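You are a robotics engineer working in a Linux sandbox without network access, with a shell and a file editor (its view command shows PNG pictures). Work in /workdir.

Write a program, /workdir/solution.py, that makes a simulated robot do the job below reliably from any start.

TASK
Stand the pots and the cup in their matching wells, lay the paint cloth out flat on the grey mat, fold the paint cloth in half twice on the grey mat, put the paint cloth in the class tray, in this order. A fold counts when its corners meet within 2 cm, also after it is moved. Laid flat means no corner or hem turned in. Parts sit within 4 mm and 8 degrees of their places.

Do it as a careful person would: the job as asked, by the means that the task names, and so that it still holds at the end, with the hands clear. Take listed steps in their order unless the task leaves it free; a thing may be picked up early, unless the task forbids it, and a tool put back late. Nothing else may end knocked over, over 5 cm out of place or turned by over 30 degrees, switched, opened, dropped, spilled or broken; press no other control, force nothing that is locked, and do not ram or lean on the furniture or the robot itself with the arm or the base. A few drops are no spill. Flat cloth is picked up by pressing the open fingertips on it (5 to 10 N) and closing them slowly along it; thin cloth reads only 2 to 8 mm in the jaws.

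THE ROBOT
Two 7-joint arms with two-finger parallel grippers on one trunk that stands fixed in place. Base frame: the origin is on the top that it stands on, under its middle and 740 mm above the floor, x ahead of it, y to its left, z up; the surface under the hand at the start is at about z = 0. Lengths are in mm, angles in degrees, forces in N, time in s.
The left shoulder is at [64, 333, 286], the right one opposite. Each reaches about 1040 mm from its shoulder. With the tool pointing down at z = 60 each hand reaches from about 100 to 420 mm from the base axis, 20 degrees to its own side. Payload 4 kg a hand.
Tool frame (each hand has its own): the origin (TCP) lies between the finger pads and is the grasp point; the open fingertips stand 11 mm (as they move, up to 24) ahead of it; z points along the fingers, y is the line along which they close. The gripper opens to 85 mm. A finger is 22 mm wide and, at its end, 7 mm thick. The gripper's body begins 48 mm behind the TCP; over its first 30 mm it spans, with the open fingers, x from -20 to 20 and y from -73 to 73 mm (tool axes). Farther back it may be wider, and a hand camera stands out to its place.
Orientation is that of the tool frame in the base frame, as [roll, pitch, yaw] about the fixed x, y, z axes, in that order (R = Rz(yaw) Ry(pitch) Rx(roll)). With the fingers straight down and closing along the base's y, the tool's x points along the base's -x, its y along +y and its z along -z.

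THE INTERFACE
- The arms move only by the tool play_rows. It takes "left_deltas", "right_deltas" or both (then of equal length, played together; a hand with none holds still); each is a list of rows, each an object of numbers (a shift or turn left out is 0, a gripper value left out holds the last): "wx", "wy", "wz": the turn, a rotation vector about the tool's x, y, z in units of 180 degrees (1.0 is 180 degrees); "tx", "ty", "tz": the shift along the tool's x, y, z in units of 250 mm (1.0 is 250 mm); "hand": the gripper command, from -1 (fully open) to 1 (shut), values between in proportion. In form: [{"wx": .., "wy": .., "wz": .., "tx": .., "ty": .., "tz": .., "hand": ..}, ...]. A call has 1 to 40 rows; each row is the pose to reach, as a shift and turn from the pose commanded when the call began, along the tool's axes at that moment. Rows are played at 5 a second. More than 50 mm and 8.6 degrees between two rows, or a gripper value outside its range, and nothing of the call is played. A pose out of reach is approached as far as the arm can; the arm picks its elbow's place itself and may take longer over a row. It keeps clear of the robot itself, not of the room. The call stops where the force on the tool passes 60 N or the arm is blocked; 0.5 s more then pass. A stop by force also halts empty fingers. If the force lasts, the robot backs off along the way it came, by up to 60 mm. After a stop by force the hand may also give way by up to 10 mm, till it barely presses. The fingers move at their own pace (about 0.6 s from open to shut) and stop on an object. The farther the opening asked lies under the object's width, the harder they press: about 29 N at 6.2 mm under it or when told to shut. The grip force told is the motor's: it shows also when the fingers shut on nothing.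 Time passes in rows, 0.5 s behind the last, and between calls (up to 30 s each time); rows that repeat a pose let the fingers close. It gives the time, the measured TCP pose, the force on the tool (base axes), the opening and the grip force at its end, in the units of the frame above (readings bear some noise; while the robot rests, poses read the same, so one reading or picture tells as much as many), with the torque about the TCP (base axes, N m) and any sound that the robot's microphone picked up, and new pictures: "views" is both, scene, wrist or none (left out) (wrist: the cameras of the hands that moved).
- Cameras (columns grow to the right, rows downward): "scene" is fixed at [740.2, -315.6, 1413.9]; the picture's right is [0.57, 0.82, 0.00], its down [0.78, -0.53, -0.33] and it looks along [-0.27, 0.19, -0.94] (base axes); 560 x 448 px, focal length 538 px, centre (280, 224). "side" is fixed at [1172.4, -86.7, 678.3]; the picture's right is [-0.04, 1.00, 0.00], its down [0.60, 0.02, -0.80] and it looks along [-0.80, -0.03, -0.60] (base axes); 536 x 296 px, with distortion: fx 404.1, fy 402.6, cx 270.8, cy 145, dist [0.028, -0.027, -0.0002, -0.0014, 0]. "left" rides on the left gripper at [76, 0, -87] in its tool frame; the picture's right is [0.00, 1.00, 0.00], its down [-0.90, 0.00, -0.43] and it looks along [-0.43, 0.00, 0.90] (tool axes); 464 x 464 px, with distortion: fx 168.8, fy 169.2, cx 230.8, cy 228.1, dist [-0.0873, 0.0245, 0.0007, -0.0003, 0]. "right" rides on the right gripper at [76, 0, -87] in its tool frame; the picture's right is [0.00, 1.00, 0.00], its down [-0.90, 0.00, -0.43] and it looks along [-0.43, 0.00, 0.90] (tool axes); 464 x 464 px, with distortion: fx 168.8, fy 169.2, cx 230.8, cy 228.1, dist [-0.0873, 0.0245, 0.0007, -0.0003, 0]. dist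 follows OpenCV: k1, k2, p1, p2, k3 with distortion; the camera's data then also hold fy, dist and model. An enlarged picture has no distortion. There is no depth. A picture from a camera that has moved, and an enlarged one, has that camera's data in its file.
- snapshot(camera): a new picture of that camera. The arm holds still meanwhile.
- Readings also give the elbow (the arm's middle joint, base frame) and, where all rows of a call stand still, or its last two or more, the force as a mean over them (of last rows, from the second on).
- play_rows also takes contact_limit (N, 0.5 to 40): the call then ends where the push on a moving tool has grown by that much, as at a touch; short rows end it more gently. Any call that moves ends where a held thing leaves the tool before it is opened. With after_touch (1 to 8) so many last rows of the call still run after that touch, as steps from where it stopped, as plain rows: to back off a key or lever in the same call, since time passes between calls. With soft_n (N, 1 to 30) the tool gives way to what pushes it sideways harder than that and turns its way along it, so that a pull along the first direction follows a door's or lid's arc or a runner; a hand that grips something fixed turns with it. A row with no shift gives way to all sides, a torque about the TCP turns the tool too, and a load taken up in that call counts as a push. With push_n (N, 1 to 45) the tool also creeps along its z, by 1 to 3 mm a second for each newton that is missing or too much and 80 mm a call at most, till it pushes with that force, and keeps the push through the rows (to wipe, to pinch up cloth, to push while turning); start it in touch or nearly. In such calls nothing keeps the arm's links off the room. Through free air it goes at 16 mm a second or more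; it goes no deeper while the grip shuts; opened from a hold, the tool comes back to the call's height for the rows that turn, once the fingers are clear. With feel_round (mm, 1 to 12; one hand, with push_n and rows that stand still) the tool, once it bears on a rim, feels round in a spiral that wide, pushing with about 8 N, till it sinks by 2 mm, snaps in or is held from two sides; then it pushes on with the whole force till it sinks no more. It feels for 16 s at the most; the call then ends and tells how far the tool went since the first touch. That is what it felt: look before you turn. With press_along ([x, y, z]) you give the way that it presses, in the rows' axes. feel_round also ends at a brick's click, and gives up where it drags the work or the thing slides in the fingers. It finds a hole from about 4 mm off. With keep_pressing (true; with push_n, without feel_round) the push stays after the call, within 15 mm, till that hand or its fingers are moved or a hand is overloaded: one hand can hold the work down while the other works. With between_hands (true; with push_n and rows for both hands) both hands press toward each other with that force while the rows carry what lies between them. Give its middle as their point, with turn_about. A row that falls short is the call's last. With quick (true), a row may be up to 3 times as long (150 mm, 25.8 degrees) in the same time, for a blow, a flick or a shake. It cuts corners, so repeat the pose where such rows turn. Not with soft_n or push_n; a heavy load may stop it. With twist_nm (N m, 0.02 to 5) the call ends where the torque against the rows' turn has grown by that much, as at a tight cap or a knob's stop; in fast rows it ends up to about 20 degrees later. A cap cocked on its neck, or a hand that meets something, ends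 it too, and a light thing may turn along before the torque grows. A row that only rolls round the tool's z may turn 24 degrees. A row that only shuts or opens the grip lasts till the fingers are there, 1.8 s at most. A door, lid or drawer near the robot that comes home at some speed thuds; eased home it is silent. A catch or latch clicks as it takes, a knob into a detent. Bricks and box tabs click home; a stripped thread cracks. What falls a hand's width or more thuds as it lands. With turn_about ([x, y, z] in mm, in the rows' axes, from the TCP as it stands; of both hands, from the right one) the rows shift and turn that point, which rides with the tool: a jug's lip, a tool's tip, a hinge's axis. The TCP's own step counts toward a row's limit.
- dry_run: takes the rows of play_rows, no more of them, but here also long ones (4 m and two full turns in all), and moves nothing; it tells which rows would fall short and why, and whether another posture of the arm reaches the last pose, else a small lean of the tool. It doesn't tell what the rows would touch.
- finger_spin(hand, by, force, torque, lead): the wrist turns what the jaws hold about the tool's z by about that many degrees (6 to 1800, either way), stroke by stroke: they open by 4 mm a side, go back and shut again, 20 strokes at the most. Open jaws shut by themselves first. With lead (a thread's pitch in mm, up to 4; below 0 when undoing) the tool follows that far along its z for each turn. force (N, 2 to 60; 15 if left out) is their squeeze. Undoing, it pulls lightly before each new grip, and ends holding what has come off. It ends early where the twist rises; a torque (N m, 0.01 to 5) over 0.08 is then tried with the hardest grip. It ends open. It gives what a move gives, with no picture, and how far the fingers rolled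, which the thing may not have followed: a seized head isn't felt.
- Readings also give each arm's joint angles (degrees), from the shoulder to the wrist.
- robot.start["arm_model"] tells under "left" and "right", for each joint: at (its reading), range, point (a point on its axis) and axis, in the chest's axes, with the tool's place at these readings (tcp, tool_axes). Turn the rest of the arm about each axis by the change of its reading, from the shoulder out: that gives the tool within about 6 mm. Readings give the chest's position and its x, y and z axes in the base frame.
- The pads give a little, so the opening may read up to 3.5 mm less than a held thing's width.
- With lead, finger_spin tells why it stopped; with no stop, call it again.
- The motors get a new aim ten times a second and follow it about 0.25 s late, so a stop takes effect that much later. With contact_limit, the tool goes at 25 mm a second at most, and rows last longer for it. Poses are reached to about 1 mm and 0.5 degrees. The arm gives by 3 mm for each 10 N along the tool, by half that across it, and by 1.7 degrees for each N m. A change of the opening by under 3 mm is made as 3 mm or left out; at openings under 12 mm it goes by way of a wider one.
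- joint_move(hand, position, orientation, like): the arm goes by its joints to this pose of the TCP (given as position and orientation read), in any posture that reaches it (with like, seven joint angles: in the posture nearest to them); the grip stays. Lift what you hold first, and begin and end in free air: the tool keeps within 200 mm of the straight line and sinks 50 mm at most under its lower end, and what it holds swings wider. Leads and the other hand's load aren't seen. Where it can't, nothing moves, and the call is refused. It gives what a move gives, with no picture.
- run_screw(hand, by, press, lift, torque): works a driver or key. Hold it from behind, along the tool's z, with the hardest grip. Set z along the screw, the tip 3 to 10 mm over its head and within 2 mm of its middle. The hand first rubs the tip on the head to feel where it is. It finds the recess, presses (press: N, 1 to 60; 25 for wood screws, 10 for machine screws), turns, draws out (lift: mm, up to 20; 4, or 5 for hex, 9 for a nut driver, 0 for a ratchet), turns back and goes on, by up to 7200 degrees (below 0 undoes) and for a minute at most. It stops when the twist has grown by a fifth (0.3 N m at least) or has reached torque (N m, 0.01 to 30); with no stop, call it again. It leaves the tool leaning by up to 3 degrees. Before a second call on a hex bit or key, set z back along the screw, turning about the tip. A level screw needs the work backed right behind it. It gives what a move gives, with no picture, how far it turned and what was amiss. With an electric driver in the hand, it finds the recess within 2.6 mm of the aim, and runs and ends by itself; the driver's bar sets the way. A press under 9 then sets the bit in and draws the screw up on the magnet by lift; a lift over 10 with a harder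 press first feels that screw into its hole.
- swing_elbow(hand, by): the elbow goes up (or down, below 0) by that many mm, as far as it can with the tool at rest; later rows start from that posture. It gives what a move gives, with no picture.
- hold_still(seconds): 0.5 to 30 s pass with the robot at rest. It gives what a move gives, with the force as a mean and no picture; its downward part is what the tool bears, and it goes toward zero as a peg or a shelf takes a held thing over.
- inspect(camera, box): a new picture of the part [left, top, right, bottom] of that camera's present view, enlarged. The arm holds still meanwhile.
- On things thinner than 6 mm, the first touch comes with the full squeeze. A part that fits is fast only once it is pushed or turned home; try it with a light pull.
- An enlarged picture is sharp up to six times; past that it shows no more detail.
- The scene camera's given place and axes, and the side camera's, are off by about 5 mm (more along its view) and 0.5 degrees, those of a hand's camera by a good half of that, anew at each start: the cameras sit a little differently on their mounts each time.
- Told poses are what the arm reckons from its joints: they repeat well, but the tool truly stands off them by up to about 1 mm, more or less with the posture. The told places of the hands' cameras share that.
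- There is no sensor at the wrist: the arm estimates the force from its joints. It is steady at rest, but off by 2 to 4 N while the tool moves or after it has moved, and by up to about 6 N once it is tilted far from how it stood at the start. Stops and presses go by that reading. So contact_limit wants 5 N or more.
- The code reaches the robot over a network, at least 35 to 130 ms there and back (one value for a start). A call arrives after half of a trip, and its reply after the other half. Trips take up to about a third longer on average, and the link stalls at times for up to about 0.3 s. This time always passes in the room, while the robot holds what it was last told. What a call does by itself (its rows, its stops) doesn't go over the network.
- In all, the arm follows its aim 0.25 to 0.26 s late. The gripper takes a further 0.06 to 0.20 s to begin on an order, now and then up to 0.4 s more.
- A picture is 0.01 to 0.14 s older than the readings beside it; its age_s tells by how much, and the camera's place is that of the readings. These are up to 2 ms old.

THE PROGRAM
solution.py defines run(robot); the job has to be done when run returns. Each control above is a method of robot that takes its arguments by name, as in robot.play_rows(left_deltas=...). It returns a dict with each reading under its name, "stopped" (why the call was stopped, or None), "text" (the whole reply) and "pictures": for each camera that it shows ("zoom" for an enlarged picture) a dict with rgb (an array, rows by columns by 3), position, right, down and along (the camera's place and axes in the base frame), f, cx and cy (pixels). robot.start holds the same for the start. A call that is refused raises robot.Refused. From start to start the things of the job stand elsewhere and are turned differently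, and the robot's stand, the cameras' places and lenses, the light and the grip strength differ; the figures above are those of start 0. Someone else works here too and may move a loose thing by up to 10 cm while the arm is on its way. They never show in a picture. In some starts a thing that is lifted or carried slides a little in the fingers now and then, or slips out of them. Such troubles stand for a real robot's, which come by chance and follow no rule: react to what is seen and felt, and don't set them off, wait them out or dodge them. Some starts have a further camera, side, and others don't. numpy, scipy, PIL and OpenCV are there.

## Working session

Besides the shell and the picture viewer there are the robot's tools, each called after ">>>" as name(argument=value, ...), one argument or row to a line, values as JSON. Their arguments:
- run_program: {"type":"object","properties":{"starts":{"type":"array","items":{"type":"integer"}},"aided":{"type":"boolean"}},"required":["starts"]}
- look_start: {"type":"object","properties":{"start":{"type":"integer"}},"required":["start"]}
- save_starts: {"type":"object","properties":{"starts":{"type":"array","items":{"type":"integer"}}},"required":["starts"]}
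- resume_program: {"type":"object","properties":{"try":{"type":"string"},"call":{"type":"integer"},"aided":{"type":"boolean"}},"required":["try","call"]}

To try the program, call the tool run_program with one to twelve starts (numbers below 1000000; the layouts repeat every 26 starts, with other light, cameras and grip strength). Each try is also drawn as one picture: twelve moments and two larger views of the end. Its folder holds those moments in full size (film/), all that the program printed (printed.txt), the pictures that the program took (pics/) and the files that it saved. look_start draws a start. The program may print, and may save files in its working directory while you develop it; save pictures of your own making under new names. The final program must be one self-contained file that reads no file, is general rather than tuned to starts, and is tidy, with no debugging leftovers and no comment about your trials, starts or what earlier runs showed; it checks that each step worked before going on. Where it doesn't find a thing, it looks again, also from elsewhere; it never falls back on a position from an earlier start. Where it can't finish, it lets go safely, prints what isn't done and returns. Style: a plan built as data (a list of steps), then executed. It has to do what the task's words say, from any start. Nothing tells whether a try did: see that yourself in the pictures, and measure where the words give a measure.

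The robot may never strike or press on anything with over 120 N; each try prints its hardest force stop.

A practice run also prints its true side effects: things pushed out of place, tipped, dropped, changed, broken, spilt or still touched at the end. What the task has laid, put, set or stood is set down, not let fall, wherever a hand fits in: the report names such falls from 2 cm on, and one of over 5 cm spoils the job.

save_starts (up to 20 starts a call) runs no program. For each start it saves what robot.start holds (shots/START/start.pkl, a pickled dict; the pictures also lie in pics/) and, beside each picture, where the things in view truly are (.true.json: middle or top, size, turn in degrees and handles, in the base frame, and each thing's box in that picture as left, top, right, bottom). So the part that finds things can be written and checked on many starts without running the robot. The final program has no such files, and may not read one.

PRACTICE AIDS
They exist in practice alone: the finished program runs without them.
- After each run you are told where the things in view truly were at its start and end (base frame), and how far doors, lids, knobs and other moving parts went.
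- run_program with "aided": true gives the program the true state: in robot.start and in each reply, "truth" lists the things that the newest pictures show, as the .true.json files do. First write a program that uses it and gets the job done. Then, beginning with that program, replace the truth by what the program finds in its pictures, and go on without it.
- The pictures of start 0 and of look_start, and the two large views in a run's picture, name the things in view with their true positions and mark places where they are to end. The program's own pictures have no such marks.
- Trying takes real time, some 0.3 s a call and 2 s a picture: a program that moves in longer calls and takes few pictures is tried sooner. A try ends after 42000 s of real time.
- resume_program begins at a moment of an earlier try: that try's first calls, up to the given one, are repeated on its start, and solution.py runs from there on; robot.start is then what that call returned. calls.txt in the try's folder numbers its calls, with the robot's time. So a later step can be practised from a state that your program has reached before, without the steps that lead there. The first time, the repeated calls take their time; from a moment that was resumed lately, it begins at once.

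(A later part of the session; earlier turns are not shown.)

```bash
cd /workdir && cat src/f_sight.py src/g_hands.py
```

```text
LONG, SHORT = 391.0, 272.0
STRIPES = (26.0, 41.5)


def spots(firsts, seconds):
    return np.array(list(itertools.product(firsts, seconds)), float)


def sides_of(quad):
    return np.linalg.norm(np.roll(quad, -1, axis=0) - quad, axis=1)


class Corner(collections.namedtuple("Corner", "xy course side score tip")):
    """A corner of the cloth. Its long hem runs along course; its short hem goes off to the left (side 1) or right."""

    def place(self, on_long, on_short):
        return self.xy + on_long * along(self.course) + on_short * along(self.course + 90 * self.side)

    @property
    def sure(self):
        return self.score - 0.3 * (1 - self.tip)


class ClothSight:
    """What one picture shows of the cloth, on a level raster."""

    STRIPE_RUN = np.arange(4, 80, 8)
    LOOKS_OF_CORNER = (("plain", spots((4, 11, 18), STRIPE_RUN[2:])),
                       ("red", spots(STRIPES, STRIPE_RUN)),
                       ("plain", spots((33.7, 50), STRIPE_RUN)),
                       ("bare", spots((-4, -9), np.arange(-4, 80, 8))),
                       ("bare", spots(np.arange(-4, 54, 8), (-4, -9))))
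    TIP = np.array([(6.0, 6.0), (5.0, 10.0), (10.0, 5.0)])

    def __init__(self, view, centre, radius=330.0, height=1.0):
        self.grid = grid = Grid.around(centre, radius, 1.5)
        points = grid.points(height)
        self.seen = view.sample(view.clear, points) > 0.99
        r, g, b = np.log(view.sample(cv2.GaussianBlur(view.rgb, (0, 0), 0.5), points) + 6.0).transpose(2, 0, 1)
        tones = np.stack([r - g, b - g, g])
        inked = self.seen & (np.abs(tones[1] + 0.16) < 0.16)
        lines = ndimage.white_tophat(tones[0], 9) > 0.1
        from_bold, from_print = (ndimage.distance_transform_edt(~(inked & printed)) * grid.step
                                 for printed in (tones[0] > 0.52, (tones[0] > 0.52) | lines))
        beside = self.seen & (from_bold > 3) & (from_bold < 9) & (np.abs(tones[0]) < 0.14) & (tones[1] < -0.02)
        beige = np.median(tones[:, beside], axis=1) if beside.sum() > 60 else (0.02, -0.12, np.percentile(g, 97))
        red, blue, light = tones - np.reshape(beige, (3, 1, 1))
        hue = np.maximum.reduce([blue / 0.18, (blue + 0.057 * red) / -0.24, red / -0.15, red / 0.16 * (from_print > 5)])
        dark = ramp(light + 1.08 * np.maximum(red, 0) * (from_print <= 5), 0.0, -0.45)
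        bare = ramp(0.65 * hue + 0.35 * dark, 0.3, 0.7)
        self.picture = view.sample(view.rgb, points)  #D
        self.maps = {"cloth": (1 - bare) * self.seen, "bare": bare * self.seen}
        self.maps["red"] = self.maps["cloth"] * ramp(red, 0.15, 0.5)
        self.maps["plain"] = self.maps["cloth"] - self.maps["red"]

    def values(self, kind, xy):
        cells = np.moveaxis(self.grid.cell(xy), -1, 0)
        return ndimage.map_coordinates(self.maps[kind], cells, order=1)

    def patch(self):
        """The raster cells of the one patch of cloth that bears the most print."""
        solid = ndimage.binary_opening(self.maps["cloth"] > 0.5, iterations=3)
        solid = ndimage.binary_closing(solid, iterations=2)
        labels, count = ndimage.label(solid)
        weights = ndimage.sum(self.maps["red"] * ndimage.binary_dilation(self.maps["plain"] > 0.8, iterations=3) + 0.02,
                              labels, np.arange(1, count + 1))
        if count == 0 or weights.max() < 80:
            return np.zeros_like(solid)
        return ndimage.binary_fill_holes(labels == 1 + np.argmax(weights))

    def places(self, inset=0):
        """The places on the patch that lie at least this far inside it."""
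        return self.grid.place(np.argwhere(ndimage.distance_transform_edt(self.patch) * self.grid.step > inset))

    @property
    def centre(self):
        return self.places().mean(axis=0) if self.patch.any() else None

    @property
    def share(self):
        """The patch's area as a share of the whole cloth's."""
        return self.patch.sum() * self.grid.step ** 2 / (LONG * SHORT)

    @property
    def cut_off(self):
        """Whether the patch reaches to where the picture ends."""
        return bool((self.patch & ~ndimage.binary_erosion(self.seen, iterations=6)).any())

    def likeness(self, xy, course, side):
        """How well each part of a corner's pattern matches, for arrays of places and courses."""
        turn = np.radians(course)[..., None, None]
        ahead = np.concatenate([np.cos(turn), np.sin(turn)], -1)
        aside = side * np.concatenate([-np.sin(turn), np.cos(turn)], -1)
        return np.array([self.values(kind, xy[..., None, :] + at[:, :1] * ahead + at[:, 1:] * aside).mean(axis=-1)
                         for kind, at in self.LOOKS_OF_CORNER + (("plain", self.TIP),)])

    def corner_near(self, xy, course, side):
        def misfit(trial):
            parts = self.likeness(trial[:2], trial[2], side)
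            edges = self.values("cloth", [Corner(trial[:2], trial[2], side, 0, 0).place(*at) for at in hems])
            return -parts[:5].sum() - 0.3 * parts[5] + 0.5 * np.abs(edges - 0.5).mean()

        hems = np.vstack([spots([0], range(24, 70, 9)), spots(range(24, 58, 6), [0])])
        first = np.array([*xy, course])
        best = optimize.minimize(misfit, first, method="Nelder-Mead", options={
            "initial_simplex": first + np.vstack([np.zeros(3), 3 * np.eye(3)]), "xatol": 0.2, "fatol": 0.003}).x
        parts = self.likeness(best[:2], best[2], side)
        return Corner(best[:2], wrap(best[2]), side, float(parts[:5].prod() ** 0.5), float(parts[5]))

    def corners(self):
        """The corners that lie open with nothing around them, the clearest first."""
        share = self.grid.ring_mean(self.patch.astype(np.float32), 30)
        outside = ndimage.distance_transform_edt(~self.patch) * self.grid.step
        places = self.grid.place(2 * np.argwhere(((share > 0.1) & (share < 0.36) & (outside < 16))[::2, ::2]))
        courses = np.arange(0.0, 360.0, 6.0)
        found = []
        for side in (1, -1):
            scores = self.likeness(places[:, None], courses[None], side)[:5].prod(axis=0)
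            while scores.size and scores.max() > 0.15:
                place, course = np.unravel_index(np.argmax(scores), scores.shape)
                found.append(self.corner_near(places[place], courses[course], side))
                scores[np.linalg.norm(places - places[place], axis=1) < 35] = 0
        found = [corner for corner in found if corner.sure > 0.55]
        found += [corner for corner in self.frame if all(norm(corner.xy - seen.xy) > 20 for seen in found)
                  and self.values("cloth", [corner.place(8, 45), corner.place(45, 8)]).min() > 0.5]
        return sorted(found, key=lambda corner: -corner.sure)

    def frame(self):
        """If the cloth lies flat but for its corners: where these belong, in turn and beginning with a long hem."""
        if self.share < 0.9:
            return []
        quad = self.outline()
        quad = np.roll(quad, np.argmax(sides_of(quad)) % 2, axis=0)
        if np.abs(sides_of(quad) - [LONG, SHORT] * 2).max() > 10:
            return []
        courses = [heading(quad[k ^ 1] - quad[k]) for k in range(4)]
        return [Corner(xy, course, np.sign(wrap(heading(quad.mean(axis=0) - xy) - course)), 0.9, 0.0)
                for xy, course in zip(quad, courses)]

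    def tips(self):
        """The points at which the patch sticks out, as corners of no known side. Stripes speak for a true corner."""
        places, tips = self.places(), []
        for turn in range(0, 360, 20) if len(places) else ():
            xy = places[np.argmax(places @ along(turn))]
            near = places[np.linalg.norm(places - xy, axis=1) < 70]
            pointed = 1 - len(near) * self.grid.step ** 2 / (math.pi * 70 ** 2 / 2)
            score = 0.6 * min(pointed, 0.5) + min(self.values("red", near).mean(), 0.15)
            tips.append(Corner(xy, heading(near.mean(axis=0) - xy), 0, score, 1.0))
        tips.sort(key=lambda tip: -tip.score)
        return [tip for k, tip in enumerate(tips) if all(norm(tip.xy - better.xy) > 40 for better in tips[:k])]

    def hems(self):
        """Pairs of open corners with a whole hem between them, and that hem's length."""
        for first, second in itertools.combinations(self.corners, 2):
            line = second.xy - first.xy
            for length, turn in ((LONG, 0), (SHORT, 90)):
                askew = max(abs(wrap(first.course + turn * first.side - heading(line))),
                            abs(wrap(second.course + turn * second.side - heading(-line))))
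                if first.side != second.side and -45 < norm(line) - length < 12 and askew < 25:
                    yield first, second, length

    def lies_flat(self):
        """Whether the whole cloth shows, with no corner or hem turned in."""
        whole = [corner for corner in self.corners if corner.score > 0.6 and corner.tip > 0.85]
        if not self.frame or not all(any(norm(place.xy - c.xy) < 8 for c in whole) for place in self.frame):
            return False
        quad = np.array([corner.place(8, 8) for corner in self.frame])
        cover = [self.values("cloth", np.linspace(a, b, 60)) for a, b in zip(quad, np.roll(quad, -1, axis=0))]
        return ndimage.uniform_filter1d(np.concatenate(cover), 6).min() > 0.5

    def outline(self):
        """The corners, in turn, of the four straight lines that fit the patch's rim."""
        rims, _ = cv2.findContours(self.patch.astype(np.uint8), cv2.RETR_EXTERNAL, cv2.CHAIN_APPROX_NONE)
        rim = self.grid.place(max(rims, key=len)[:, 0, ::-1]).astype(np.float32)
        quad = cv2.boxPoints(cv2.minAreaRect(rim)).astype(float)
        for reach in (25, 8):
            lines = []
            for a, b in zip(quad, np.roll(quad, -1, axis=0)):
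                way = unit(b - a)
                on, off = (rim - a) @ way, (rim - a) @ (-way[1], way[0])
                near = rim[(np.abs(off) < reach) & (on > 12) & (on < norm(b - a) - 12)]
                fit = cv2.fitLine(near, cv2.DIST_HUBER, 0, 0.01, 0.01).ravel() if len(near) > 20 else (*way, *a)
                lines.append(cross((fit[2], fit[3], 1), (fit[2] + fit[0], fit[3] + fit[1], 1)))
            meets = np.array([cross(lines[k - 1], lines[k]) for k in range(4)], float)
            quad = meets[:, :2] / meets[:, 2:]
        return quad + [unit(xy - quad.mean(axis=0)) for xy in quad]


Mat = collections.namedtuple("Mat", "centre far edge")
MAT_SIZE = np.array([500.0, 540.0])


def find_mat(view):
    """The grey mat's middle, the x of its far side and that of the table's edge beyond it (or None)."""
    grid = Grid((0, -500), (950, 700), 3.0)
    seen = view.sample(view.clear, grid.points())
    red, blue, light = (view.sample(tone, grid.points()) for tone in view.tones)
    grey = ramp(blue, -0.08, -0.02) * ramp(np.abs(red + 0.04), 0.16, 0.10) * ramp(np.abs(light + 0.1), 0.6, 0.4)
    wood = ramp(red, 0.10, 0.16) * ramp(blue, -0.15, -0.25)
    size = (MAT_SIZE / grid.step).round().astype(int)
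    score = cv2.blur(((grey - wood) * seen).astype(np.float32), tuple(size[::-1]), borderType=cv2.BORDER_CONSTANT)
    centre, share = grid.peak(score)
    if share < 0.3:
        return None
    far = centre[0] + MAT_SIZE[0] / 2
    beside = (np.abs(grid.y - centre[1]) < 220) & (seen > 0.99)
    profile = (blue * beside).sum(axis=1) / np.maximum(beside.sum(axis=1), 1)
    rise = np.convolve(profile, [0.25] * 4 + [0] + [-0.25] * 4, "same")
    rise *= (np.abs(grid.x[:, 0] - far - 95) < 80) & (ndimage.minimum_filter1d(beside.sum(axis=1), 11) > 40)
    return Mat(centre, far, grid.x[np.argmax(rise), 0] if rise.max() > 0.06 else None)


TIP = tip_ahead(0)
PINCH_GAP = 50.0
Pinch = collections.namedtuple("Pinch", "xy across force bares", defaults=(8.0, None))
Move = collections.namedtuple("Move", "cost pinches paths note", defaults=(None,))
Plan = collections.namedtuple("Plan", "cost poses ways move")


class Mishap(Exception):
    """Something that went wrong with the cloth and is put right by starting afresh."""


class NoWay(Mishap):
    """A move that the arms can't make."""


def tip_pose(point, yaw, lean):
    pose = Pose((0, 0, 0), yaw, lean)
    return pose.but(p=point - TIP * pose.axes[:, 2])


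def tip_of(pose):
    return pose.p + TIP * pose.axes[:, 2]


def pressed(pose, gap, depth):
    """The pose with the fingertips, at this opening, that much lower than the shut ones were."""
    return pose.shifted((TIP - tip_ahead(gap)) * pose.axes[:, 2] - depth * UP)


def easy(hand, pose):
    """Whether the arm reaches the pose with room to move on in any direction."""
    joints, spare = posture(hand, pose)
    return spare > 9 and joints[3] > 34


def eased(hand, point, yaw, apart=(0.0, 0.0)):
    """The pose with the fingertips at a point that leans as little as the arm's joints allow, or None.

    An upright upper arm lets the elbow wander, so that is worth some more lean."""
    outward, found = unit(point[:2] - SHOULDER[hand][:2]), None
    for lean in sorted(range(-72, 49, 6), key=abs):
        pose = tip_pose(point, yaw, apart + lean * outward)
        if found and abs(lean) > norm(found.lean - apart) + 20:
            break
        if easy(hand, pose):
            if posture(hand, pose)[0][1] > 5:
                return pose
            found = found or pose
    return found


def raised(hand, pose, height=110.0):
    """The pose with the fingertips lifted to at least this height."""
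    tip = tip_of(pose)
    return pose if tip[2] > height else eased(hand, at(tip, height), pose.yaw, pose.lean) or pose.but(z=height + TIP)


def leans_apart(points):
    """How each of two hands that work close together leans away from the other."""
    if len(points) < 2:
        return {hand: np.zeros(2) for hand in points}
    between = (points["left"][:2] - points["right"][:2])
    lean = unit(between) * np.clip((230 - norm(between)) / 6, 0, 20)
    return {"left": lean, "right": -lean}


def follow(starts, paths):
    """Each hand's poses along its path of (fingertip point, turn since the start), or None."""
    ways = {hand: [] for hand in paths}
    for stage in zip(*paths.values()):
        aparts = leans_apart({hand: point for hand, (point, _) in zip(paths, stage)})
        for hand, (point, turn) in zip(paths, stage):
            ways[hand].append(eased(hand, point, starts[hand].yaw + turn, aparts[hand]))
            if ways[hand][-1] is None:
                return None
    return ways


def camera_over(hand, place, height, aside=(0.0, 0.0)):
    """Poses in which the hand's camera looks down on a place, from that far to the side of it."""
    outward = unit(place - SHOULDER[hand][:2])
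    slant = unit(aside) * math.degrees(math.atan2(norm(aside), height))
    options = []
    for lean, turn, beyond in itertools.product(range(-40, 31, 10), (180, 130, 230, 90, 270), range(-210, 141, 70)):
        pose = Pose((0, 0, 0), heading(outward) + turn, slant + lean * outward)
        pose = pose.but(p=at(place + aside + beyond * outward, height) - pose.axes @ CAMERA_ON_TOOL)
        if easy(hand, pose):
            upright = max(10 - posture(hand, pose)[0][1], 0)
            options.append((3 * abs(lean) + 0.2 * abs(turn - 180) + abs(beyond) + 20 * upright, pose))
    return [pose for _, pose in sorted(options, key=lambda option: option[0])]


class ClothHands:
    """Pinches cloth with one hand or both, carries it and lets it go."""

    def __init__(self, rig):
        self.rig = rig
        self.held = set()
        self.pinning = set()
        self.posts = ROBOT_POSTS
        self.tray = None

    def tip(self, hand):
        return tip_of(self.rig.pose(hand))

    def approach(self, goals):
        """Ways through the air to these poses; a hand that is neither sent nor busy goes out of the way."""
        ways = {}
        for hand in set(HANDS) - self.held - self.pinning:
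            here, goal = self.rig.pose(hand), goals.get(hand, PARK[hand])
            if hand in goals or norm(here.p - goal.p) > 30:
                lifted = raised(hand, here)
                ways[hand] = [lifted] + swing(hand, lifted, raised(hand, goal)) + [goal]
        count = max(map(len, ways.values()), default=0)
        return {hand: way[:-1] + way[-1:] * (count + 1 - len(way)) for hand, way in ways.items()}

    def go(self, ways, **options):
        """Moves along the ways; a stop, or cloth that has left the fingers, is a mishap."""
        stopped = ways and self.rig.move(ways, **options)
        lost = {hand for hand in self.held if self.rig.gap(hand) < 0.35}
        self.held -= lost
        if lost or stopped:
            raise Mishap(f"the cloth left the {lost.pop()} hand" if lost else stopped)

    def hover(self, hand, place, height):
        """Brings the hand's camera over a place, clear of the other hand."""
        self.reset_elbows()
        keeper, aside = self.rig.pose(other(hand)), np.zeros(2)
        if other(hand) in self.held:
            aside = unit(place - keeper.p[:2]) * max(230 - norm(place - keeper.p[:2]), 0)
        for pose in camera_over(hand, place, height, aside):
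            if other(hand) not in self.held or room_between(pose, keeper) > 50:
                return self.go(self.approach({hand: pose}), gap=FULL_GAP, rest=1, views="wrist")
        raise NoWay("no hand can look at the cloth")

    def look(self, hand, place, radius):
        self.hover(hand, place, 60 + 1.55 * radius)
        view = self.rig.zoom(hand, place, radius)
        self.reset_elbows()
        return view

    def reset_elbows(self, limit=50):
        """A free arm whose elbow has wandered far to the side goes out of the way and takes it up again."""
        for hand in set(HANDS) - self.held:
            if abs(self.rig.now[hand + "_joint angles"][2]) > limit:
                self.go(self.approach({hand: PARK[hand]}))
                self.rig.reset_elbow(hand, PARK[hand], limit)

    def pinch_pose(self, hand, pinch, yaw, apart):
        """The pose in which both fingertips bear alike, or None."""
        least, ground = apart @ along(yaw), Tray.FLOOR * self.tray.holds(pinch.xy)
        for tilt in sorted(range(-48, 49, 6), key=lambda tilt: abs(tilt - least)):
            point = at(pinch.xy, ground + 11 * abs(math.sin(math.radians(tilt))))
            pose = wound(hand, tip_pose(point, yaw, tilt * along(yaw)))
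            if easy(hand, pose) and clearance(pose, PINCH_GAP, self.posts) > 8:
                return pose
        return None

    def plan(self, moves):
        """The easiest of these moves that the robot can play, if need be with its elbows set right."""
        moves = sorted(moves, key=lambda move: move.cost)
        plan = self.easiest(moves, 0)
        if moves and not plan:
            self.reset_elbows(12)
            plan = self.easiest(moves, 150)
        if not plan:
            raise NoWay("the hands found no way to take the cloth")
        return plan

    def easiest(self, moves, leeway):
        plans = []
        for move in moves:
            if len(plans) >= 6 and move.cost > sorted(plan.cost for plan in plans)[2] + leeway:
                break
            places = {hand: move.pinches[hand].xy if hand in move.pinches else self.tip(hand) for hand in move.paths}
            for sides in itertools.product((-90, 90), repeat=len(move.pinches)):
                poses = {hand: self.pinch_pose(hand, pinch, pinch.across + side, leans_apart(places)[hand])
                         for (hand, pinch), side in zip(move.pinches.items(), sides)}
                starts = {hand: poses.get(hand, self.rig.pose(hand)) for hand in move.paths}
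                ways = None if None in poses.values() else follow(starts, move.paths)
                if ways:
                    strain = self.strain({hand: [starts[hand]] + ways[hand] for hand in ways})
                    plans.append(Plan(move.cost + strain, poses, ways, move))
        failed = collections.Counter()
        for plan in sorted(plans, key=lambda plan: plan.cost):
            start = tuple((hand, *pose.p.round(), round(pose.yaw)) for hand, pose in plan.poses.items())
            if plan.cost < 1000 and failed[start] < (3 if start else 12) and failed.total() < 12:
                log("  plan", len(plans), round(plan.cost), round(plan.move.cost), plan.move.note, {h: (round(p.yaw), p.lean.round().tolist()) for h, p in plan.poses.items()})  #D
                if self.playable(plan):
                    return plan
                failed[start] += 1
        return None

    def playable(self, plan):
        before = self.approach({hand: pose.shifted(45 * UP) for hand, pose in plan.poses.items()})
        counts = [max(map(len, part.values()), default=0) for part in (before, plan.ways)]
        whole = {}
        for hand in {*before, *plan.ways}:
            way = before.get(hand, [self.rig.pose(hand)] * counts[0]) or [self.rig.pose(hand)]
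            way = way + [plan.poses.get(hand, way[-1])]
            whole[hand] = way + plan.ways.get(hand, way[-1:] * counts[1])
        count = min(map(len, whole.values()))
        return self.rig.reachable({hand: way[-count:] for hand, way in whole.items()})

    def strain(self, ways):
        """What speaks against these ways: leans, far turns of the wrists, and hands or arms in each other's way."""
        cost = 0.0
        for hand, way in ways.items():
            cost += norm(way[0].lean) + np.mean([norm(pose.lean) for pose in way]) + norm(way[-1].lean)
            cost += 0.05 * abs(way[0].yaw - self.rig.pose(hand).yaw)
            cost += 0.3 * max(max(-pose.p[1] * np.sign(SHOULDER[hand][1]) + 0.3 * pose.p[2] for pose in way) - 300, 0)
            cost += 0.3 * max(max(abs(pose.yaw - azimuth(hand, pose) - 180) for pose in way) - 120, 0)
        if len(ways) == 2:
            pairs = list(zip(ways["left"], ways["right"]))
            cost += 0.5 * max(max(right.p[1] - left.p[1] + 40 for left, right in pairs), 0)
            room = min(room_between(*pair) for pair in pairs)
            cost += max(50 - room, 0) + 1000 * (room < 8)
        return cost

    def press(self, tracks):
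        """Plays rows of (pose, gap) that keep the fingertips on the table."""
        stopped = self.rig.play(tracks, pressing=True)
        if stopped:
            raise Mishap(stopped)

    def bare(self, hand, pose, shift):
        """Draws the upper of two layers aside with the open fingertips, so that a pinch in this pose takes the lower."""
        steps = [(0, -25), (0, -10), (0, -3), (0, V["bare"]), (0, V["bare"]), (0.25, V["bare"]), (0.5, V["bare"]), (0.75, V["bare"]), (1, V["bare"]), (1, V["bare"]), (1, V["bare"]), (1, -5), (1, -25)]
        self.press({hand: [(pressed(pose, PINCH_GAP, depth).shifted(at(share * shift, 0)), PINCH_GAP) for share, depth in steps]})
        peek(self, "bared", tip_of(pose), 60)  #D

    def pinch(self, plan):
        """Presses the open fingertips on the cloth and closes them along it."""
        rig, tracks = self.rig, {}
        self.go(self.approach({hand: pose.shifted(45 * UP) for hand, pose in plan.poses.items()}), gap=PINCH_GAP)
        for hand, pinch in plan.move.pinches.items():
            if pinch.bares is not None:
                self.bare(hand, plan.poses[hand], pinch.bares)
        self.press({hand: [(pressed(pose, PINCH_GAP, depth), PINCH_GAP) for depth in (-25, -12, -6, -2, 1, 2, 2, 2)]
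                    for hand, pose in plan.poses.items()})
        for hand, pose in plan.poses.items():
            depth = 2 + np.clip(0.6 * (plan.move.pinches[hand].force - rig.now[hand + "_ft_force"][2]), -1, 8)
            log("   press", hand, rig.now[hand + "_ft_force"][2], round(depth, 1))  #D
            gaps = (PINCH_GAP, PINCH_GAP, *np.linspace(PINCH_GAP, 13, 7)[1:], 0, 0)
            tracks[hand] = [(pressed(pose, gap, depth), gap) for gap in gaps]
        self.held |= set(tracks)
        self.press(tracks)
        log("PINCH", {h: (rig.gap(h), round(rig.now[h + "_ft_force"][2])) for h in tracks})  #D
        self.go({})

    def carry(self, plan, first, last=None, **options):
        self.go({hand: way[first:last] for hand, way in plan.ways.items()}, **options)

    def stretch(self, limit):
        """Moves the hands apart till the cloth between them is taut; returns their distance."""
        between = self.tip("left") - self.tip("right")
        step = unit(between) * max(limit - norm(between), 2) / 2
        self.rig.move({hand: self.rig.pose(hand).shifted(sign * step) for hand, sign in zip(HANDS, (1, -1))},
                      speed=25, contact_limit=6)
        self.go({})
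        return norm(self.tip("left") - self.tip("right"))

    def release(self, hands, forward=(0.0, 0.0), wide=45):
        """Opens the fingers and tips the pleat over to the front."""
        self.held -= set(hands)
        steps = [(0, 0, 20), (0, 1, wide), (0, 2, wide), (8, 8, wide), (14, 25, wide), (14, 60, wide)]
        self.rig.play({hand: [(self.rig.pose(hand).shifted(at(np.multiply(forward, away), up)), gap)
                              for away, up, gap in steps] for hand in hands})

    def pin(self, hand, place, shift):
        """Presses the shut fingertips on the cloth; returns the way along which they can draw it by this shift."""
        path = [(at(place + share * shift, 0), 0) for share in (0, 0.5, 1)]
        starts = [wound(hand, Pose(at(place, TIP), self.rig.pose(hand).yaw + turn)) for turn in (0, 40, -40, 90, -90)]
        for ways in filter(None, (follow({hand: start}, {hand: path}) for start in starts)):
            way = [pose.shifted((np.abs(pose.axes[2, :2]) @ (11, 7) - 1.8) * UP) for pose in ways[hand]]
            self.go(self.approach({hand: way[0].shifted(12 * UP)}), gap=0)
            self.go({hand: way[0]}, speed=25, pressing=True)
            self.pinning.add(hand)
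            return way[1:]
        raise NoWay("the hands found no way to draw the cloth")

    def draw(self, ways):
        """Draws the pinned cloth along the table and lifts the fingertips off it."""
        self.go(ways, speed=70, rest=1, pressing=True)
        self.pinning.clear()
        self.go({hand: [way[-1].shifted(up * UP) for up in (10, 50)] for hand, way in ways.items()})


def room_between(left, right):
    """The least room between the two hands."""
    balls = hand_balls(50)
    centres = [pose.p + balls[:, :3] @ pose.axes.T for pose in (left, right)]
    return float((np.linalg.norm(centres[0][:, None] - centres[1], axis=2) - balls[:, 3:] - balls[:, 3]).min())
```

```bash
cd /workdir && cat src/g_work.py src/h_plan.py
```

```text
HEM_INSET, RIDGE_INSET, PLEAT = 15.0, 44.0, 22.0
OVERHANG, MAT_MARGIN = 10.0, 28.0
OUTWARD = {"left": np.array([0.0, 1.0]), "right": np.array([0.0, -1.0])}
AHEAD = np.array([1.0, 0.0])
KITE_HANG, WIDEST_SPAN = 425.0, 440.0
ONE_LAYER = 3.4
CREASE_INSET, BARING = 14.0, 16.0
SLACK = (16.0, 11.0)

Span = collections.namedtuple("Span", "bias length limit")
SPANS = {"long": Span(0.0, LONG - 2 * HEM_INSET, LONG - 5), "short": Span(90.0, SHORT - 2 * HEM_INSET, SHORT - 5),
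         "long or diagonal": Span(10.0, 360.0, WIDEST_SPAN), "short or more": Span(90.0, 250.0, WIDEST_SPAN)}
Fold = collections.namedtuple("Fold", "width length doubled reach")
FIRST_FOLD = Fold(SHORT, LONG, False, 510.0)
SECOND_FOLD = Fold(LONG, SHORT / 2, True, 640.0)


def corner_pinch(corner, span=SPANS["long"]):
    """A pinch at a corner that makes a pleat along one of its hems and keeps off its very tip."""
    if not corner.side:
        return Pinch(corner.place(RIDGE_INSET + 4, 0), corner.course)
    if span.bias < 45:
        return Pinch(corner.place(HEM_INSET, RIDGE_INSET), corner.course + 90)
    return Pinch(corner.place(RIDGE_INSET, HEM_INSET), corner.course)


def trailing(points, course, length=130.0):
    """The points, each with the turn that cloth of this course makes as it is trailed through them."""
    path, turn = [(points[0], 0.0)], 0.0
    for start, end in zip(points, points[1:]):
        askew = math.radians(wrap(heading(end - start) - course - turn))
        turn += math.degrees(askew - 2 * math.atan(math.tan(askew / 2) * math.exp(-norm((end - start)[:2]) / length)))
        path.append((end, turn))
    return path


class ClothWork:
    """Lays the cloth flat, folds it twice and puts it in the tray.

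    The table's far edge serves as a smoother: a corner that hangs over it and is drawn back can't turn in."""

    def __init__(self, rig, pots):
        self.rig, self.pots, self.hands = rig, pots, ClothHands(rig)
        self.mat = None
        self.place = None
        self.laid = None
        self.depth = SHORT
        self.missed = []
        self.grips = {}
        self.repairs = 0
        self.sighted = None
        self.quad = None

    def note_tray(self):
        self.hands.tray, self.hands.posts = self.pots.tray, np.vstack([ROBOT_POSTS, self.pots.posts(None)[2:]])

    def find_mat(self):
        self.place = self.pots.cloth[:, :2].mean(axis=0)
        self.note_tray()
        rough = find_mat(self.rig.view("scene"))
        centre = rough.centre if rough else np.array([400.0, 100.0])
        for hand, shift in (("right", (140, -40)), ("right", (200, -150)), ("left", (140, 40))):
            self.hands.hover(hand, centre + shift, 400)
            self.mat = find_mat(self.rig.view(hand))
            log("MAT", self.mat)  #D
            if self.mat and self.mat.edge:
                return
        raise Trouble("the grey mat and the table's edge weren't found")

    def lane(self, leeway):
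        """The y at which both hands work best, at most this far from the mat's middle."""
        return float(np.clip(0, self.mat.centre[1] - leeway, self.mat.centre[1] + leeway))

    @property
    def middle(self):
        return self.lane(45)

    def on_mat(self, quad):
        return bool((np.abs(quad - self.mat.centre) < MAT_SIZE / 2).all())

    def on_table(self, xy):
        """Whether both fingers of a pinch at this place find the table under them."""
        return xy[0] < self.mat.edge - 35 and xy[1] > self.pots.tray.centre[1] - 90

    def sight(self, hand, place, radius, height=1.0):
        sight = ClothSight(self.hands.look(hand, place, radius), place, radius + 40, height)
        report(self, sight, hand)  #D
        return sight

    def find_cloth(self, radius=290.0, height=1.0):
        """A sight of the whole cloth: where it was left, or else anywhere on the table."""
        for place in np.array([self.place, self.mat.centre, (280, -330), (480, -330), (300, 330), (230, 0)], float):
            sight = self.sight("right" if place[1] < 300 else "left", place, radius, height)
            if sight.centre is not None and (sight.cut_off or norm(sight.centre - place) > 0.4 * radius):
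                sight = self.sight("right" if sight.centre[1] < 300 else "left", sight.centre, radius, height)
            if sight.centre is not None:
                self.place = sight.centre
                return sight
        raise Trouble("the cloth wasn't found")

    def doubt(self, corner):
        """What speaks against pinching at a corner."""
        return 200 * (1 - corner.sure) + 70 * sum(norm(corner.xy - xy) < 30 for xy in self.missed[1:])

    def take(self, plan, corners):
        """Pinches as planned and notes how each corner sits in its hand, and how good a hold that is."""
        for hand, corner in corners.items():
            self.grips[hand] = corner._replace(course=corner.course - plan.poses[hand].yaw)
            self.missed.append(corner.xy)
        self.hands.pinch(plan)
        self.missed, self.laid = [], None
        for hand in self.hands.held:
            flaw = 0.3 * (self.rig.gap(hand) > ONE_LAYER) if hand in corners else 0.15
            self.grips[hand] = self.grips[hand]._replace(score=self.grips[hand].score - flaw)

    def in_hand(self, hand):
        """The corner that a hand holds, as it is turned now."""
        grip = self.grips[hand]
        return grip._replace(xy=self.hands.tip(hand)[:2], course=grip.course + self.rig.pose(hand).yaw)

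    @property
    def keeper(self):
        """The hand with the better hold."""
        return max(self.hands.held, key=lambda hand: self.grips[hand].score)

    def trail_moves(self, hand, corner, pinches, start, cost=0.0):
        """Moves that let the cloth hang by one corner beyond the table's edge and trail it onto the mat."""
        side = OUTWARD[hand][1]
        lane = self.middle + 50 if hand == "right" else max(-50, self.mat.centre[1] - 170)
        twists = (0,) if pinches else (0, 50, -50, 100, -100, 160, -160)
        for veer, pull, lap, twist in itertools.product((20, 10, 0), (0, 110, 220, 330), (-360, 0, 360), twists):
            way = along(180 - side * veer)
            brink = np.array([self.mat.edge + 80, lane])
            end = brink + way * (375 + (brink[0] - self.mat.far + 10) / -way[0])
            turn = wrap(heading(-way) - corner.side * 30 - corner.course) + lap + twist
            middle = np.array([self.mat.centre[0], brink[1]])
            high = KITE_HANG + 65
            trail = [at(middle, high), at(brink, high), at(brink, 150), at((brink + end) / 2, 150), at(end, 150)]
            over = start[:2] + pull * unit(middle - start[:2])
            path = [(at(start, start[2] + 40), 0), (at(start[:2] + (over - start[:2]) / 3, max(start[2] + 40, 220)), 0),
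                    (at(over, high), turn / 3)] + [(point, turn) for point in trail]
            if abs(turn) < 270:
                effort = 0.4 * (20 - veer) + 0.03 * pull + 0.08 * abs(turn) + 0.5 * abs(twist)
                yield Move(cost + effort, pinches, {hand: path}, (corner, way))

    def trail(self, plan):
        self.hands.carry(plan, 0, 1, speed=100)
        self.hands.carry(plan, 1, 5, rest=2)
        self.hands.carry(plan, 5, speed=160)
        (hand,) = plan.ways
        self.place = self.hands.tip(hand)[:2] - 240 * plan.move.note[1]
        self.laid = "trailed"

    def take_corner(self, sight):
        """Trails the cloth by an open corner, or else by what sticks out most, so that a far corner comes to lie open."""
        moves = []
        for corner, span, hand in itertools.product(sight.corners[:3] + sight.tips()[:5], ("long", "short"), HANDS):
            pinch = corner_pinch(corner, SPANS[span])
            if (corner.side or span == "long") and self.on_table(pinch.xy):
                cost = self.doubt(corner) + 40 * (span == "short")
                moves += self.trail_moves(hand, corner, {hand: pinch}, at(pinch.xy, 0), cost)
        plan = self.hands.plan(moves)
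        self.take(plan, {hand: plan.move.note[0] for hand in plan.poses})
        self.trail(plan)

    def trail_again(self):
        """Lets the cloth hang from the better hold alone and trails it onto the mat."""
        keeper = self.keeper
        if other(keeper) in self.hands.held:
            self.hands.release([other(keeper)])
        self.hands.go(self.hands.approach({}))
        self.trail(self.hands.plan(self.trail_moves(keeper, self.in_hand(keeper), {}, self.hands.tip(keeper))))

    def drape(self, span, end, low=12.0):
        """Each hand's points that sweep cloth, held taut over this span, over the mat as far as x = end."""
        hang = 345.0 if span < 300 else 226.0 if span < 390 else 200.0
        sweep = [(1.25 * hang + 60, hang + 22), (1.05 * hang, hang - 3), (0.7 * hang, 0.88 * hang),
                 (0.35 * hang, 0.62 * hang), (0.13 * hang, 0.3 * hang), (0, low)]
        return {hand: [at((max(end - back, 260), self.middle) + OUTWARD[hand] * span / 2, z) for back, z in sweep]
                for hand in HANDS}

    def spread_moves(self, corners, kind, cost):
        """Moves that pinch these corners and hold the cloth up between both hands."""
        span = SPANS[kind]
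        pinches = {hand: corner_pinch(corner, span) for hand, corner in corners.items()}
        if not all(self.on_table(pinch.xy) for pinch in pinches.values()):
            return
        grips = {hand: corners.get(hand) or self.in_hand(hand) for hand in HANDS}
        starts = {hand: at(pinches[hand].xy, 0) if hand in pinches else self.hands.tip(hand) for hand in HANDS}
        near = min(norm(starts["left"] - starts["right"]) - 10, span.length - 25)
        drape = self.drape(span.length, self.mat.edge + OVERHANG)
        twists = [(0,) if hand in pinches and grips[hand].side else (0, 35, -35, 70, -70) for hand in HANDS]
        for laps, twist in itertools.product(itertools.product((0, -360, 360), repeat=2), itertools.product(*twists)):
            turns = {hand: wrap(heading(-OUTWARD[hand]) - grips[hand].side * span.bias - grips[hand].course) + lap + by
                     for hand, lap, by in zip(HANDS, laps, twist)}
            if max(map(abs, turns.values())) < 200:
                paths = {}
                for hand, start in starts.items():
                    high = at((400, self.middle) + OUTWARD[hand] * near / 2, 400 if span.bias > 45 else 340)
                    paths[hand] = [(at(start, max(start[2], 35)), 0), (at((start + high) / 2, high[2] - 80), turns[hand] / 2)]
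                    paths[hand] += [(point, turns[hand]) for point in [high] + drape[hand]]
                effort = 0.2 * sum(map(abs, turns.values())) + 1.5 * sum(map(abs, twist))
                yield Move(cost + effort, pinches, paths, (corners, kind))

    def spread(self, moves):
        """Holds the cloth taut between both hands and lays it down; the hand with the better hold keeps it.

        A hem is laid over the table's edge. Anything else would slide off there, and is laid on the mat."""
        plan = self.hands.plan(moves)
        corners, kind = plan.move.note
        self.take(plan, corners)
        self.hands.carry(plan, 0, 1, speed=100)
        self.hands.carry(plan, 1, 3, speed=170, rest=1)
        span = self.hands.stretch(SPANS[kind].limit) - 8
        log("SPAN", kind, round(span + 8), {h: round(self.grips[h].score, 2) for h in HANDS}); peek(self, "hang")  #D
        hem = all(self.grips[hand].side for hand in HANDS) and min(abs(span + 24 - side) for side in (LONG, SHORT)) < 13
        if not hem and span < 300:
            return self.trail_again()
        end = self.mat.edge + OVERHANG if hem else self.mat.far - 45
        paths = {hand: [(point, 0) for point in points] for hand, points in self.drape(span, end, 12 if hem else 35).items()}
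        ways = follow({hand: self.rig.pose(hand) for hand in HANDS}, paths)
        if not ways:
            raise NoWay("the hands found no way to lay the cloth down")
        self.hands.go({hand: way[:1] for hand, way in ways.items()}, speed=140, rest=2)
        self.hands.go({hand: way[1:] for hand, way in ways.items()}, speed=130)
        peek(self, "edge")  #D
        self.depth = LONG if span < 300 else SHORT
        self.place = np.array([end - self.depth / 2 + 25, self.middle])
        self.hands.release([other(self.keeper)], AHEAD, 60)
        self.laid = "over the edge" if hem else "on the mat"

    def take_hem(self, sight):
        """Spreads the cloth by a hem that lies open from end to end; tells whether there was one.

        A corner that is turned in is taken along to the table's edge, with either face down in turn."""
        moves = []
        for first, second, length in sight.hems():
            for left, right in ((first, second), (second, first)):
                flips = wrap(heading(sight.centre - left.xy) - heading(right.xy - left.xy)) > 0
                cost = 200 * (2 - left.score - right.score) + 20 * (length == SHORT) + 10 * flips
                if sight.frame:
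                    cost += 300 * (min(left.tip, right.tip) > 0.85) + 150 * (flips != self.repairs % 2)
                kind = "long" if length == LONG else "short"
                moves += self.spread_moves({"left": left, "right": right}, kind, cost)
        self.repairs += bool(sight.frame)
        try:
            self.spread(moves)
        except NoWay:
            if self.hands.held:
                raise
            return False
        return True

    def take_next(self):
        """While one hand keeps its hold, the other takes the far corner of a trail, or of doubled cloth the side
        corner that sticks out most: that one lies on top."""
        keeper, trailed = self.keeper, self.laid == "trailed"
        hand, held = other(keeper), self.hands.tip(keeper)[:2]
        sight = self.sight(hand, self.place, 190 if trailed else 250)
        if self.laid == "over the edge" and sight.share > 0.6:
            return self.draw_back(sight)
        if self.laid == "on the mat" and (sight.share > 0.78 or any(sight.hems())):
            return self.hands.release([keeper], AHEAD, 60)
        corners = [corner for corner in sight.corners + sight.tips()
                   if corner.xy[0] < self.mat.edge - 12 and norm(corner_pinch(corner).xy - held) > 150]
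        merits = [4 * norm(held - corner.xy) if trailed else -1.5 * corner.xy[0] for corner in corners]
        moves = []
        for corner, merit in zip(corners, merits):
            short = not trailed and corner.side * wrap(heading(held - corner.xy) - corner.course) > 55
            cost = self.doubt(corner) + max(max(merits) - merit - 100 * trailed, 0)
            moves += self.spread_moves({hand: corner}, "short or more" if short else "long or diagonal", cost)
        return self.spread(moves)

    def draw_back(self, sight):
        """Pins the cloth's near side, lets its held side hang over the table's edge, and draws it onto the mat."""
        keeper, places, ways = self.keeper, sight.places(28), {}
        near = self.mat.far - MAT_MARGIN - self.depth
        for hand in (other(keeper), keeper):
            pin = places[np.argmax(places @ (0.6 * OUTWARD[hand] - AHEAD))] + (6, 0) - 14 * OUTWARD[hand]
            if hand == keeper:
                self.hands.release([keeper], AHEAD, 60)
            ways[hand] = self.hands.pin(hand, pin, min(near + 34 - pin[0], -90) * AHEAD)
        peek(self, "over")  #D
        self.hands.draw(ways)
        self.place = np.array([near + self.depth / 2, sight.centre[1]])

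    def free_idle_hands(self):
        """Lifts the hands that hold nothing off the table."""
        self.hands.held = {hand for hand in self.hands.held if self.rig.gap(hand) > 0.35}
        self.hands.pinning.clear()
        low = [hand for hand in HANDS if hand not in self.hands.held and self.hands.tip(hand)[2] < 60]
        if low:
            self.hands.release(low)

    def let_go(self):
        """Sets down on the mat whatever the hands still hold."""
        self.free_idle_hands()
        tips = {hand: self.hands.tip(hand) for hand in self.hands.held}
        if tips:
            aside = self.hands.approach({})
            if aside:
                self.rig.move(aside)
            middle = np.mean(list(tips.values()), axis=0)
            self.place = np.array([self.mat.centre[0] + 20, self.middle])
            high = KITE_HANG if len(tips) == 1 else 260
            stages = [at(middle, max(middle[2], high)), at(self.place + (90, 0), high), at(self.place - (110, 0), 15)]
            ways = follow({hand: self.rig.pose(hand) for hand in tips},
                          {hand: [(stage + at(tip - middle, 0), 0) for stage in stages] for hand, tip in tips.items()})
            self.rig.move(ways or {hand: self.rig.pose(hand).but(z=60) for hand in tips}, speed=150)
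            self.hands.release(list(tips))

    def withdraw(self):
        """Lets go of the cloth and takes both hands out of the way."""
        self.let_go()
        aside = self.hands.approach({})
        if aside:
            self.rig.move(aside)

    def is_flat(self):
        self.sighted = self.find_cloth()
        self.quad = np.array([corner.xy for corner in self.sighted.frame])
        return self.sighted.lies_flat() and self.on_mat(self.quad)

    def lay_flat(self):
        """Works the cloth from hold to hold till it is seen to lie flat on the mat."""
        mishaps = 0
        for _ in range(V["rounds"]):
            try:
                if not self.hands.held:
                    if self.is_flat():
                        log("FLAT", self.rig.now["t"], self.rig.open)  #D
                        return
                    if not self.take_hem(self.sighted):
                        self.take_corner(self.sighted)
                    mishaps = 0
                elif self.laid:
                    self.take_next()
                    mishaps = 0
                else:
                    self.trail_again()
            except Mishap as mishap:
                log("MISHAP", mishap)  #D
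                self.free_idle_hands()
                mishaps += 1
                if mishaps > 1 or isinstance(mishap, NoWay):
                    self.laid = None
                if mishaps > 2:
                    self.let_go()
                    mishaps = 0
        raise Trouble("the cloth wouldn't lie flat")

    def fold(self, fold):
        """Pinches the middle of the cloth's first and third side, lifts it so that it hangs doubled beyond the
        table's edge, and draws it onto the mat."""
        ends = (self.quad[[0, 2]] + self.quad[[1, 3]]) / 2
        across = heading(self.quad[1] + self.quad[2] - self.quad[0] - self.quad[3])
        line = unit(ends[1] - ends[0])
        pinches = [Pinch(ends[0] + CREASE_INSET * line, across), Pinch(ends[1] - CREASE_INSET * line, across)]
        if fold.doubled:
            pinches[1] = Pinch(ends[1] - V["hin"] * line, across, V["hf"], -BARING * line if V["bares"] else None)
            log("HEM", ends.round(1).tolist(), "true", self.rig.C.round(1).tolist())  #D
        middle, hang = ends.mean(axis=0), (fold.width - PINCH_GAP) / 2 + 3
        brink, ridge = self.mat.edge + 40, min(self.mat.far - MAT_MARGIN, fold.reach) - hang
        lane = self.lane(120 if fold.doubled else 45)
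        points = [np.array([x, lane, z]) for x, z in ((middle[0], hang + 35), (brink, hang + 35), (brink, 35),
                                                      (ridge + 45, 25), (ridge, 4))]
        if fold.doubled:
            points[-2:] = [np.array([ridge + 45, lane, 28]), np.array([ridge - V["lx"], lane, V["lz"]])]
        moves = []
        for order in (HANDS, HANDS[::-1]):
            turn = wrap(heading(OUTWARD[order[1]]) - heading(line))
            paths = {}
            for hand, pinch in zip(order, pinches):
                offset = pinch.xy - middle
                turned = [at(norm(offset) * along(heading(offset) + share * turn), 0) for share in (0.25, 0.5, 0.75, 1)]
                paths[hand] = [(at(pinch.xy, 30), 0), (at(pinch.xy, hang + 35), 0)]
                paths[hand] += [(at(middle, hang + 35) + by, turn * (k + 1) / 4) for k, by in enumerate(turned[:3])]
                paths[hand] += [(point + turned[3], turn) for point in points]
            if abs(turn) < 120 and (turn > 0 or not fold.doubled):
                moves.append(Move(0.2 * abs(turn), dict(zip(order, pinches)), paths))
        plan = self.hands.plan(moves)
        self.hands.pinch(plan)
        self.hands.carry(plan, 0, 1, speed=80)
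        peek(self, "foldlift", at(ends[1], 15), 70)  #D
        self.hands.carry(plan, 1, 7, speed=130, rest=1)
        peek(self, "foldhang", at((brink, lane), hang / 2 + 35), 0.3 * LONG + 0.2 * fold.length)  #D
        if fold.doubled:
            for way in plan.ways.values():
                way[-2:] = [tip_pose(tip_of(p), p.yaw, p.lean - V["ll"] * AHEAD) for p in way[-2:]]
        self.hands.carry(plan, 7, speed=100)
        self.place = np.array([ridge + hang - fold.width / 4, lane])
        peek(self, "foldlaid", at(self.place, 10), 0.3 * LONG + 0.2 * fold.length)  #D

    def shows_fold(self, fold, height):
        """Looks at the folded cloth and notes its outline, beginning with the side that faces the robot.
        Tells whether that is so near to the half of what was folded that the layers' corners must meet."""
        sight = self.find_cloth(math.hypot(fold.length, fold.width / 2) / 2 + 50, height)
        quad = sight.outline()
        self.quad = min((np.roll(quad, k, axis=0) for k in range(4)), key=lambda quad: quad[:2, 0].sum())
        if self.pots.tray.holds(sight.centre):
            self.quad = np.roll(self.quad, 1, axis=0)
        excess = sides_of(self.quad) - [fold.length, fold.width / 2] * 2
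        filled = sight.share * LONG * SHORT / cv2.contourArea(self.quad.astype(np.float32))
        log("FOLDED excess", excess.round(1), round(sight.share, 3), round(filled, 3), "TRUE", mismatch(self.rig))  #D
        return bool((excess < SLACK * 2).all()) and excess.min() > -12 and abs(filled - 1) < 0.05

    def fold_once(self):
        self.quad = np.roll(self.quad, 1, axis=0)
        self.fold(FIRST_FOLD)
        self.hands.release(HANDS, -AHEAD)

    def is_folded_once(self):
        return self.shows_fold(FIRST_FOLD, 2) and self.on_mat(self.quad)

    def fold_twice(self):
        self.fold(SECOND_FOLD)
        self.hands.held.clear()
        self.rig.play({hand: [(self.rig.pose(hand).shifted((-away, 0, up)), gap) for away, up, gap in V["rel"]] for hand in HANDS})

    def is_folded_twice(self):
        return self.shows_fold(SECOND_FOLD, 4) and self.on_mat(self.quad)

    def put_in_tray(self):
        """Pinches the middle of the last crease and trails the cloth over the tray's wall into the tray."""
        self.pots.check_tray()
        self.note_tray()
        tray, crease = self.pots.tray, self.quad[:2].mean(axis=0)
        course = heading(crease - self.quad.mean(axis=0))
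        start, u = crease - CREASE_INSET * along(course), Tray.BAY[0]
        points = [at(start, 25), at(start + (-35, -45), 40), at(start + (-35, -120), 55)]
        points += [at(tray.place(uv), z) for uv, z in (((u + 5, 170), 75), ((u + 5, 90), 75), ((u, -10), 40), ((u, -60), 25), ((u, -85), 10))]
        plan = self.hands.plan([Move(0, {"right": Pinch(start, course + 90, V["cf"])}, {"right": trailing(points, course)})])
        self.hands.pinch(plan)
        self.hands.carry(plan, 0, 1, speed=80)
        peek(self, "traylift", at(start, 10), 90)  #D
        self.hands.carry(plan, 1, 3, speed=90)
        peek(self, "trayturn", at(start + (30, -50), 20), 130)  #D
        self.hands.carry(plan, 3, 5, speed=90)
        peek(self, "traywall", at(tray.place((u, 160)), 20), 130)  #D
        self.hands.carry(plan, 5, speed=90)
        peek(self, "trayin", at(tray.place((u, 0)), 20), 130)  #D
        self.hands.release(["right"], 0.5 * along(tray.yaw + 90))
        self.place = tray.place(Tray.BAY)

    def is_in_tray(self):
        return self.shows_fold(SECOND_FOLD, Tray.FLOOR + 4) and self.pots.tray.holds(self.quad, 6)


Step = collections.namedtuple("Step", "what do check builds_on_last", defaults=(None, False))
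SETBACKS = 8


def make_plan(pots, cloth):
    """The job's steps. One with no check of its own goes on till it sees that it is done."""
    return [Step("find the tray and its wells", pots.find_wells),
            *[Step(f"stand the {vessel.name} in its well", functools.partial(pots.stand, vessel)) for vessel in VESSELS],
            Step("find the grey mat", cloth.find_mat),
            Step("lay the cloth flat on the mat", cloth.lay_flat),
            Step("fold the cloth once", cloth.fold_once, cloth.is_folded_once, True),
            Step("fold the cloth a second time", cloth.fold_twice, cloth.is_folded_twice, True),
            Step("put the cloth in the tray", cloth.put_in_tray, cloth.is_in_tray, True),
            Step("see that the pots and the cup still stand in their wells", pots.restand)]


def worked(step, cloth):
    try:
        step.do()
        return step.check is None or step.check()
    except Mishap as mishap:
        log("MISHAP", mishap)  #D
        cloth.let_go()
        return False


def execute(plan, cloth):
    """Does the steps in turn. After a setback it goes back to the last step whose result still holds."""
    index = setbacks = 0
    try:
        while index < len(plan):
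            if worked(plan[index], cloth):
                log("DONE", plan[index].what, cloth.rig.now["t"])  #D
                index += 1
                continue
            setbacks += 1
            log("SETBACK", plan[index].what, cloth.rig.now["t"])  #D
            if setbacks > SETBACKS:
                raise Trouble("too many setbacks")
            while plan[index].builds_on_last and not (plan[index - 1].check and plan[index - 1].check()):
                index -= 1
    except (Trouble, Mishap) as trouble:
        print(f"Stopped: {trouble}. Not done:", "; ".join(step.what for step in plan[index:]))
        log("TROUBLE", trouble)  #D


def run(robot):
    rig = Rig(robot)
    pots = PotWork(rig)
    cloth = ClothWork(rig, pots)
    try:  #D
        execute(make_plan(pots, cloth), cloth)
    except Exception:  #D
        import traceback; log(traceback.format_exc())  #D
    cloth.withdraw()
    log("END", rig.now["t"], round(time.time() - T0))  #D
```

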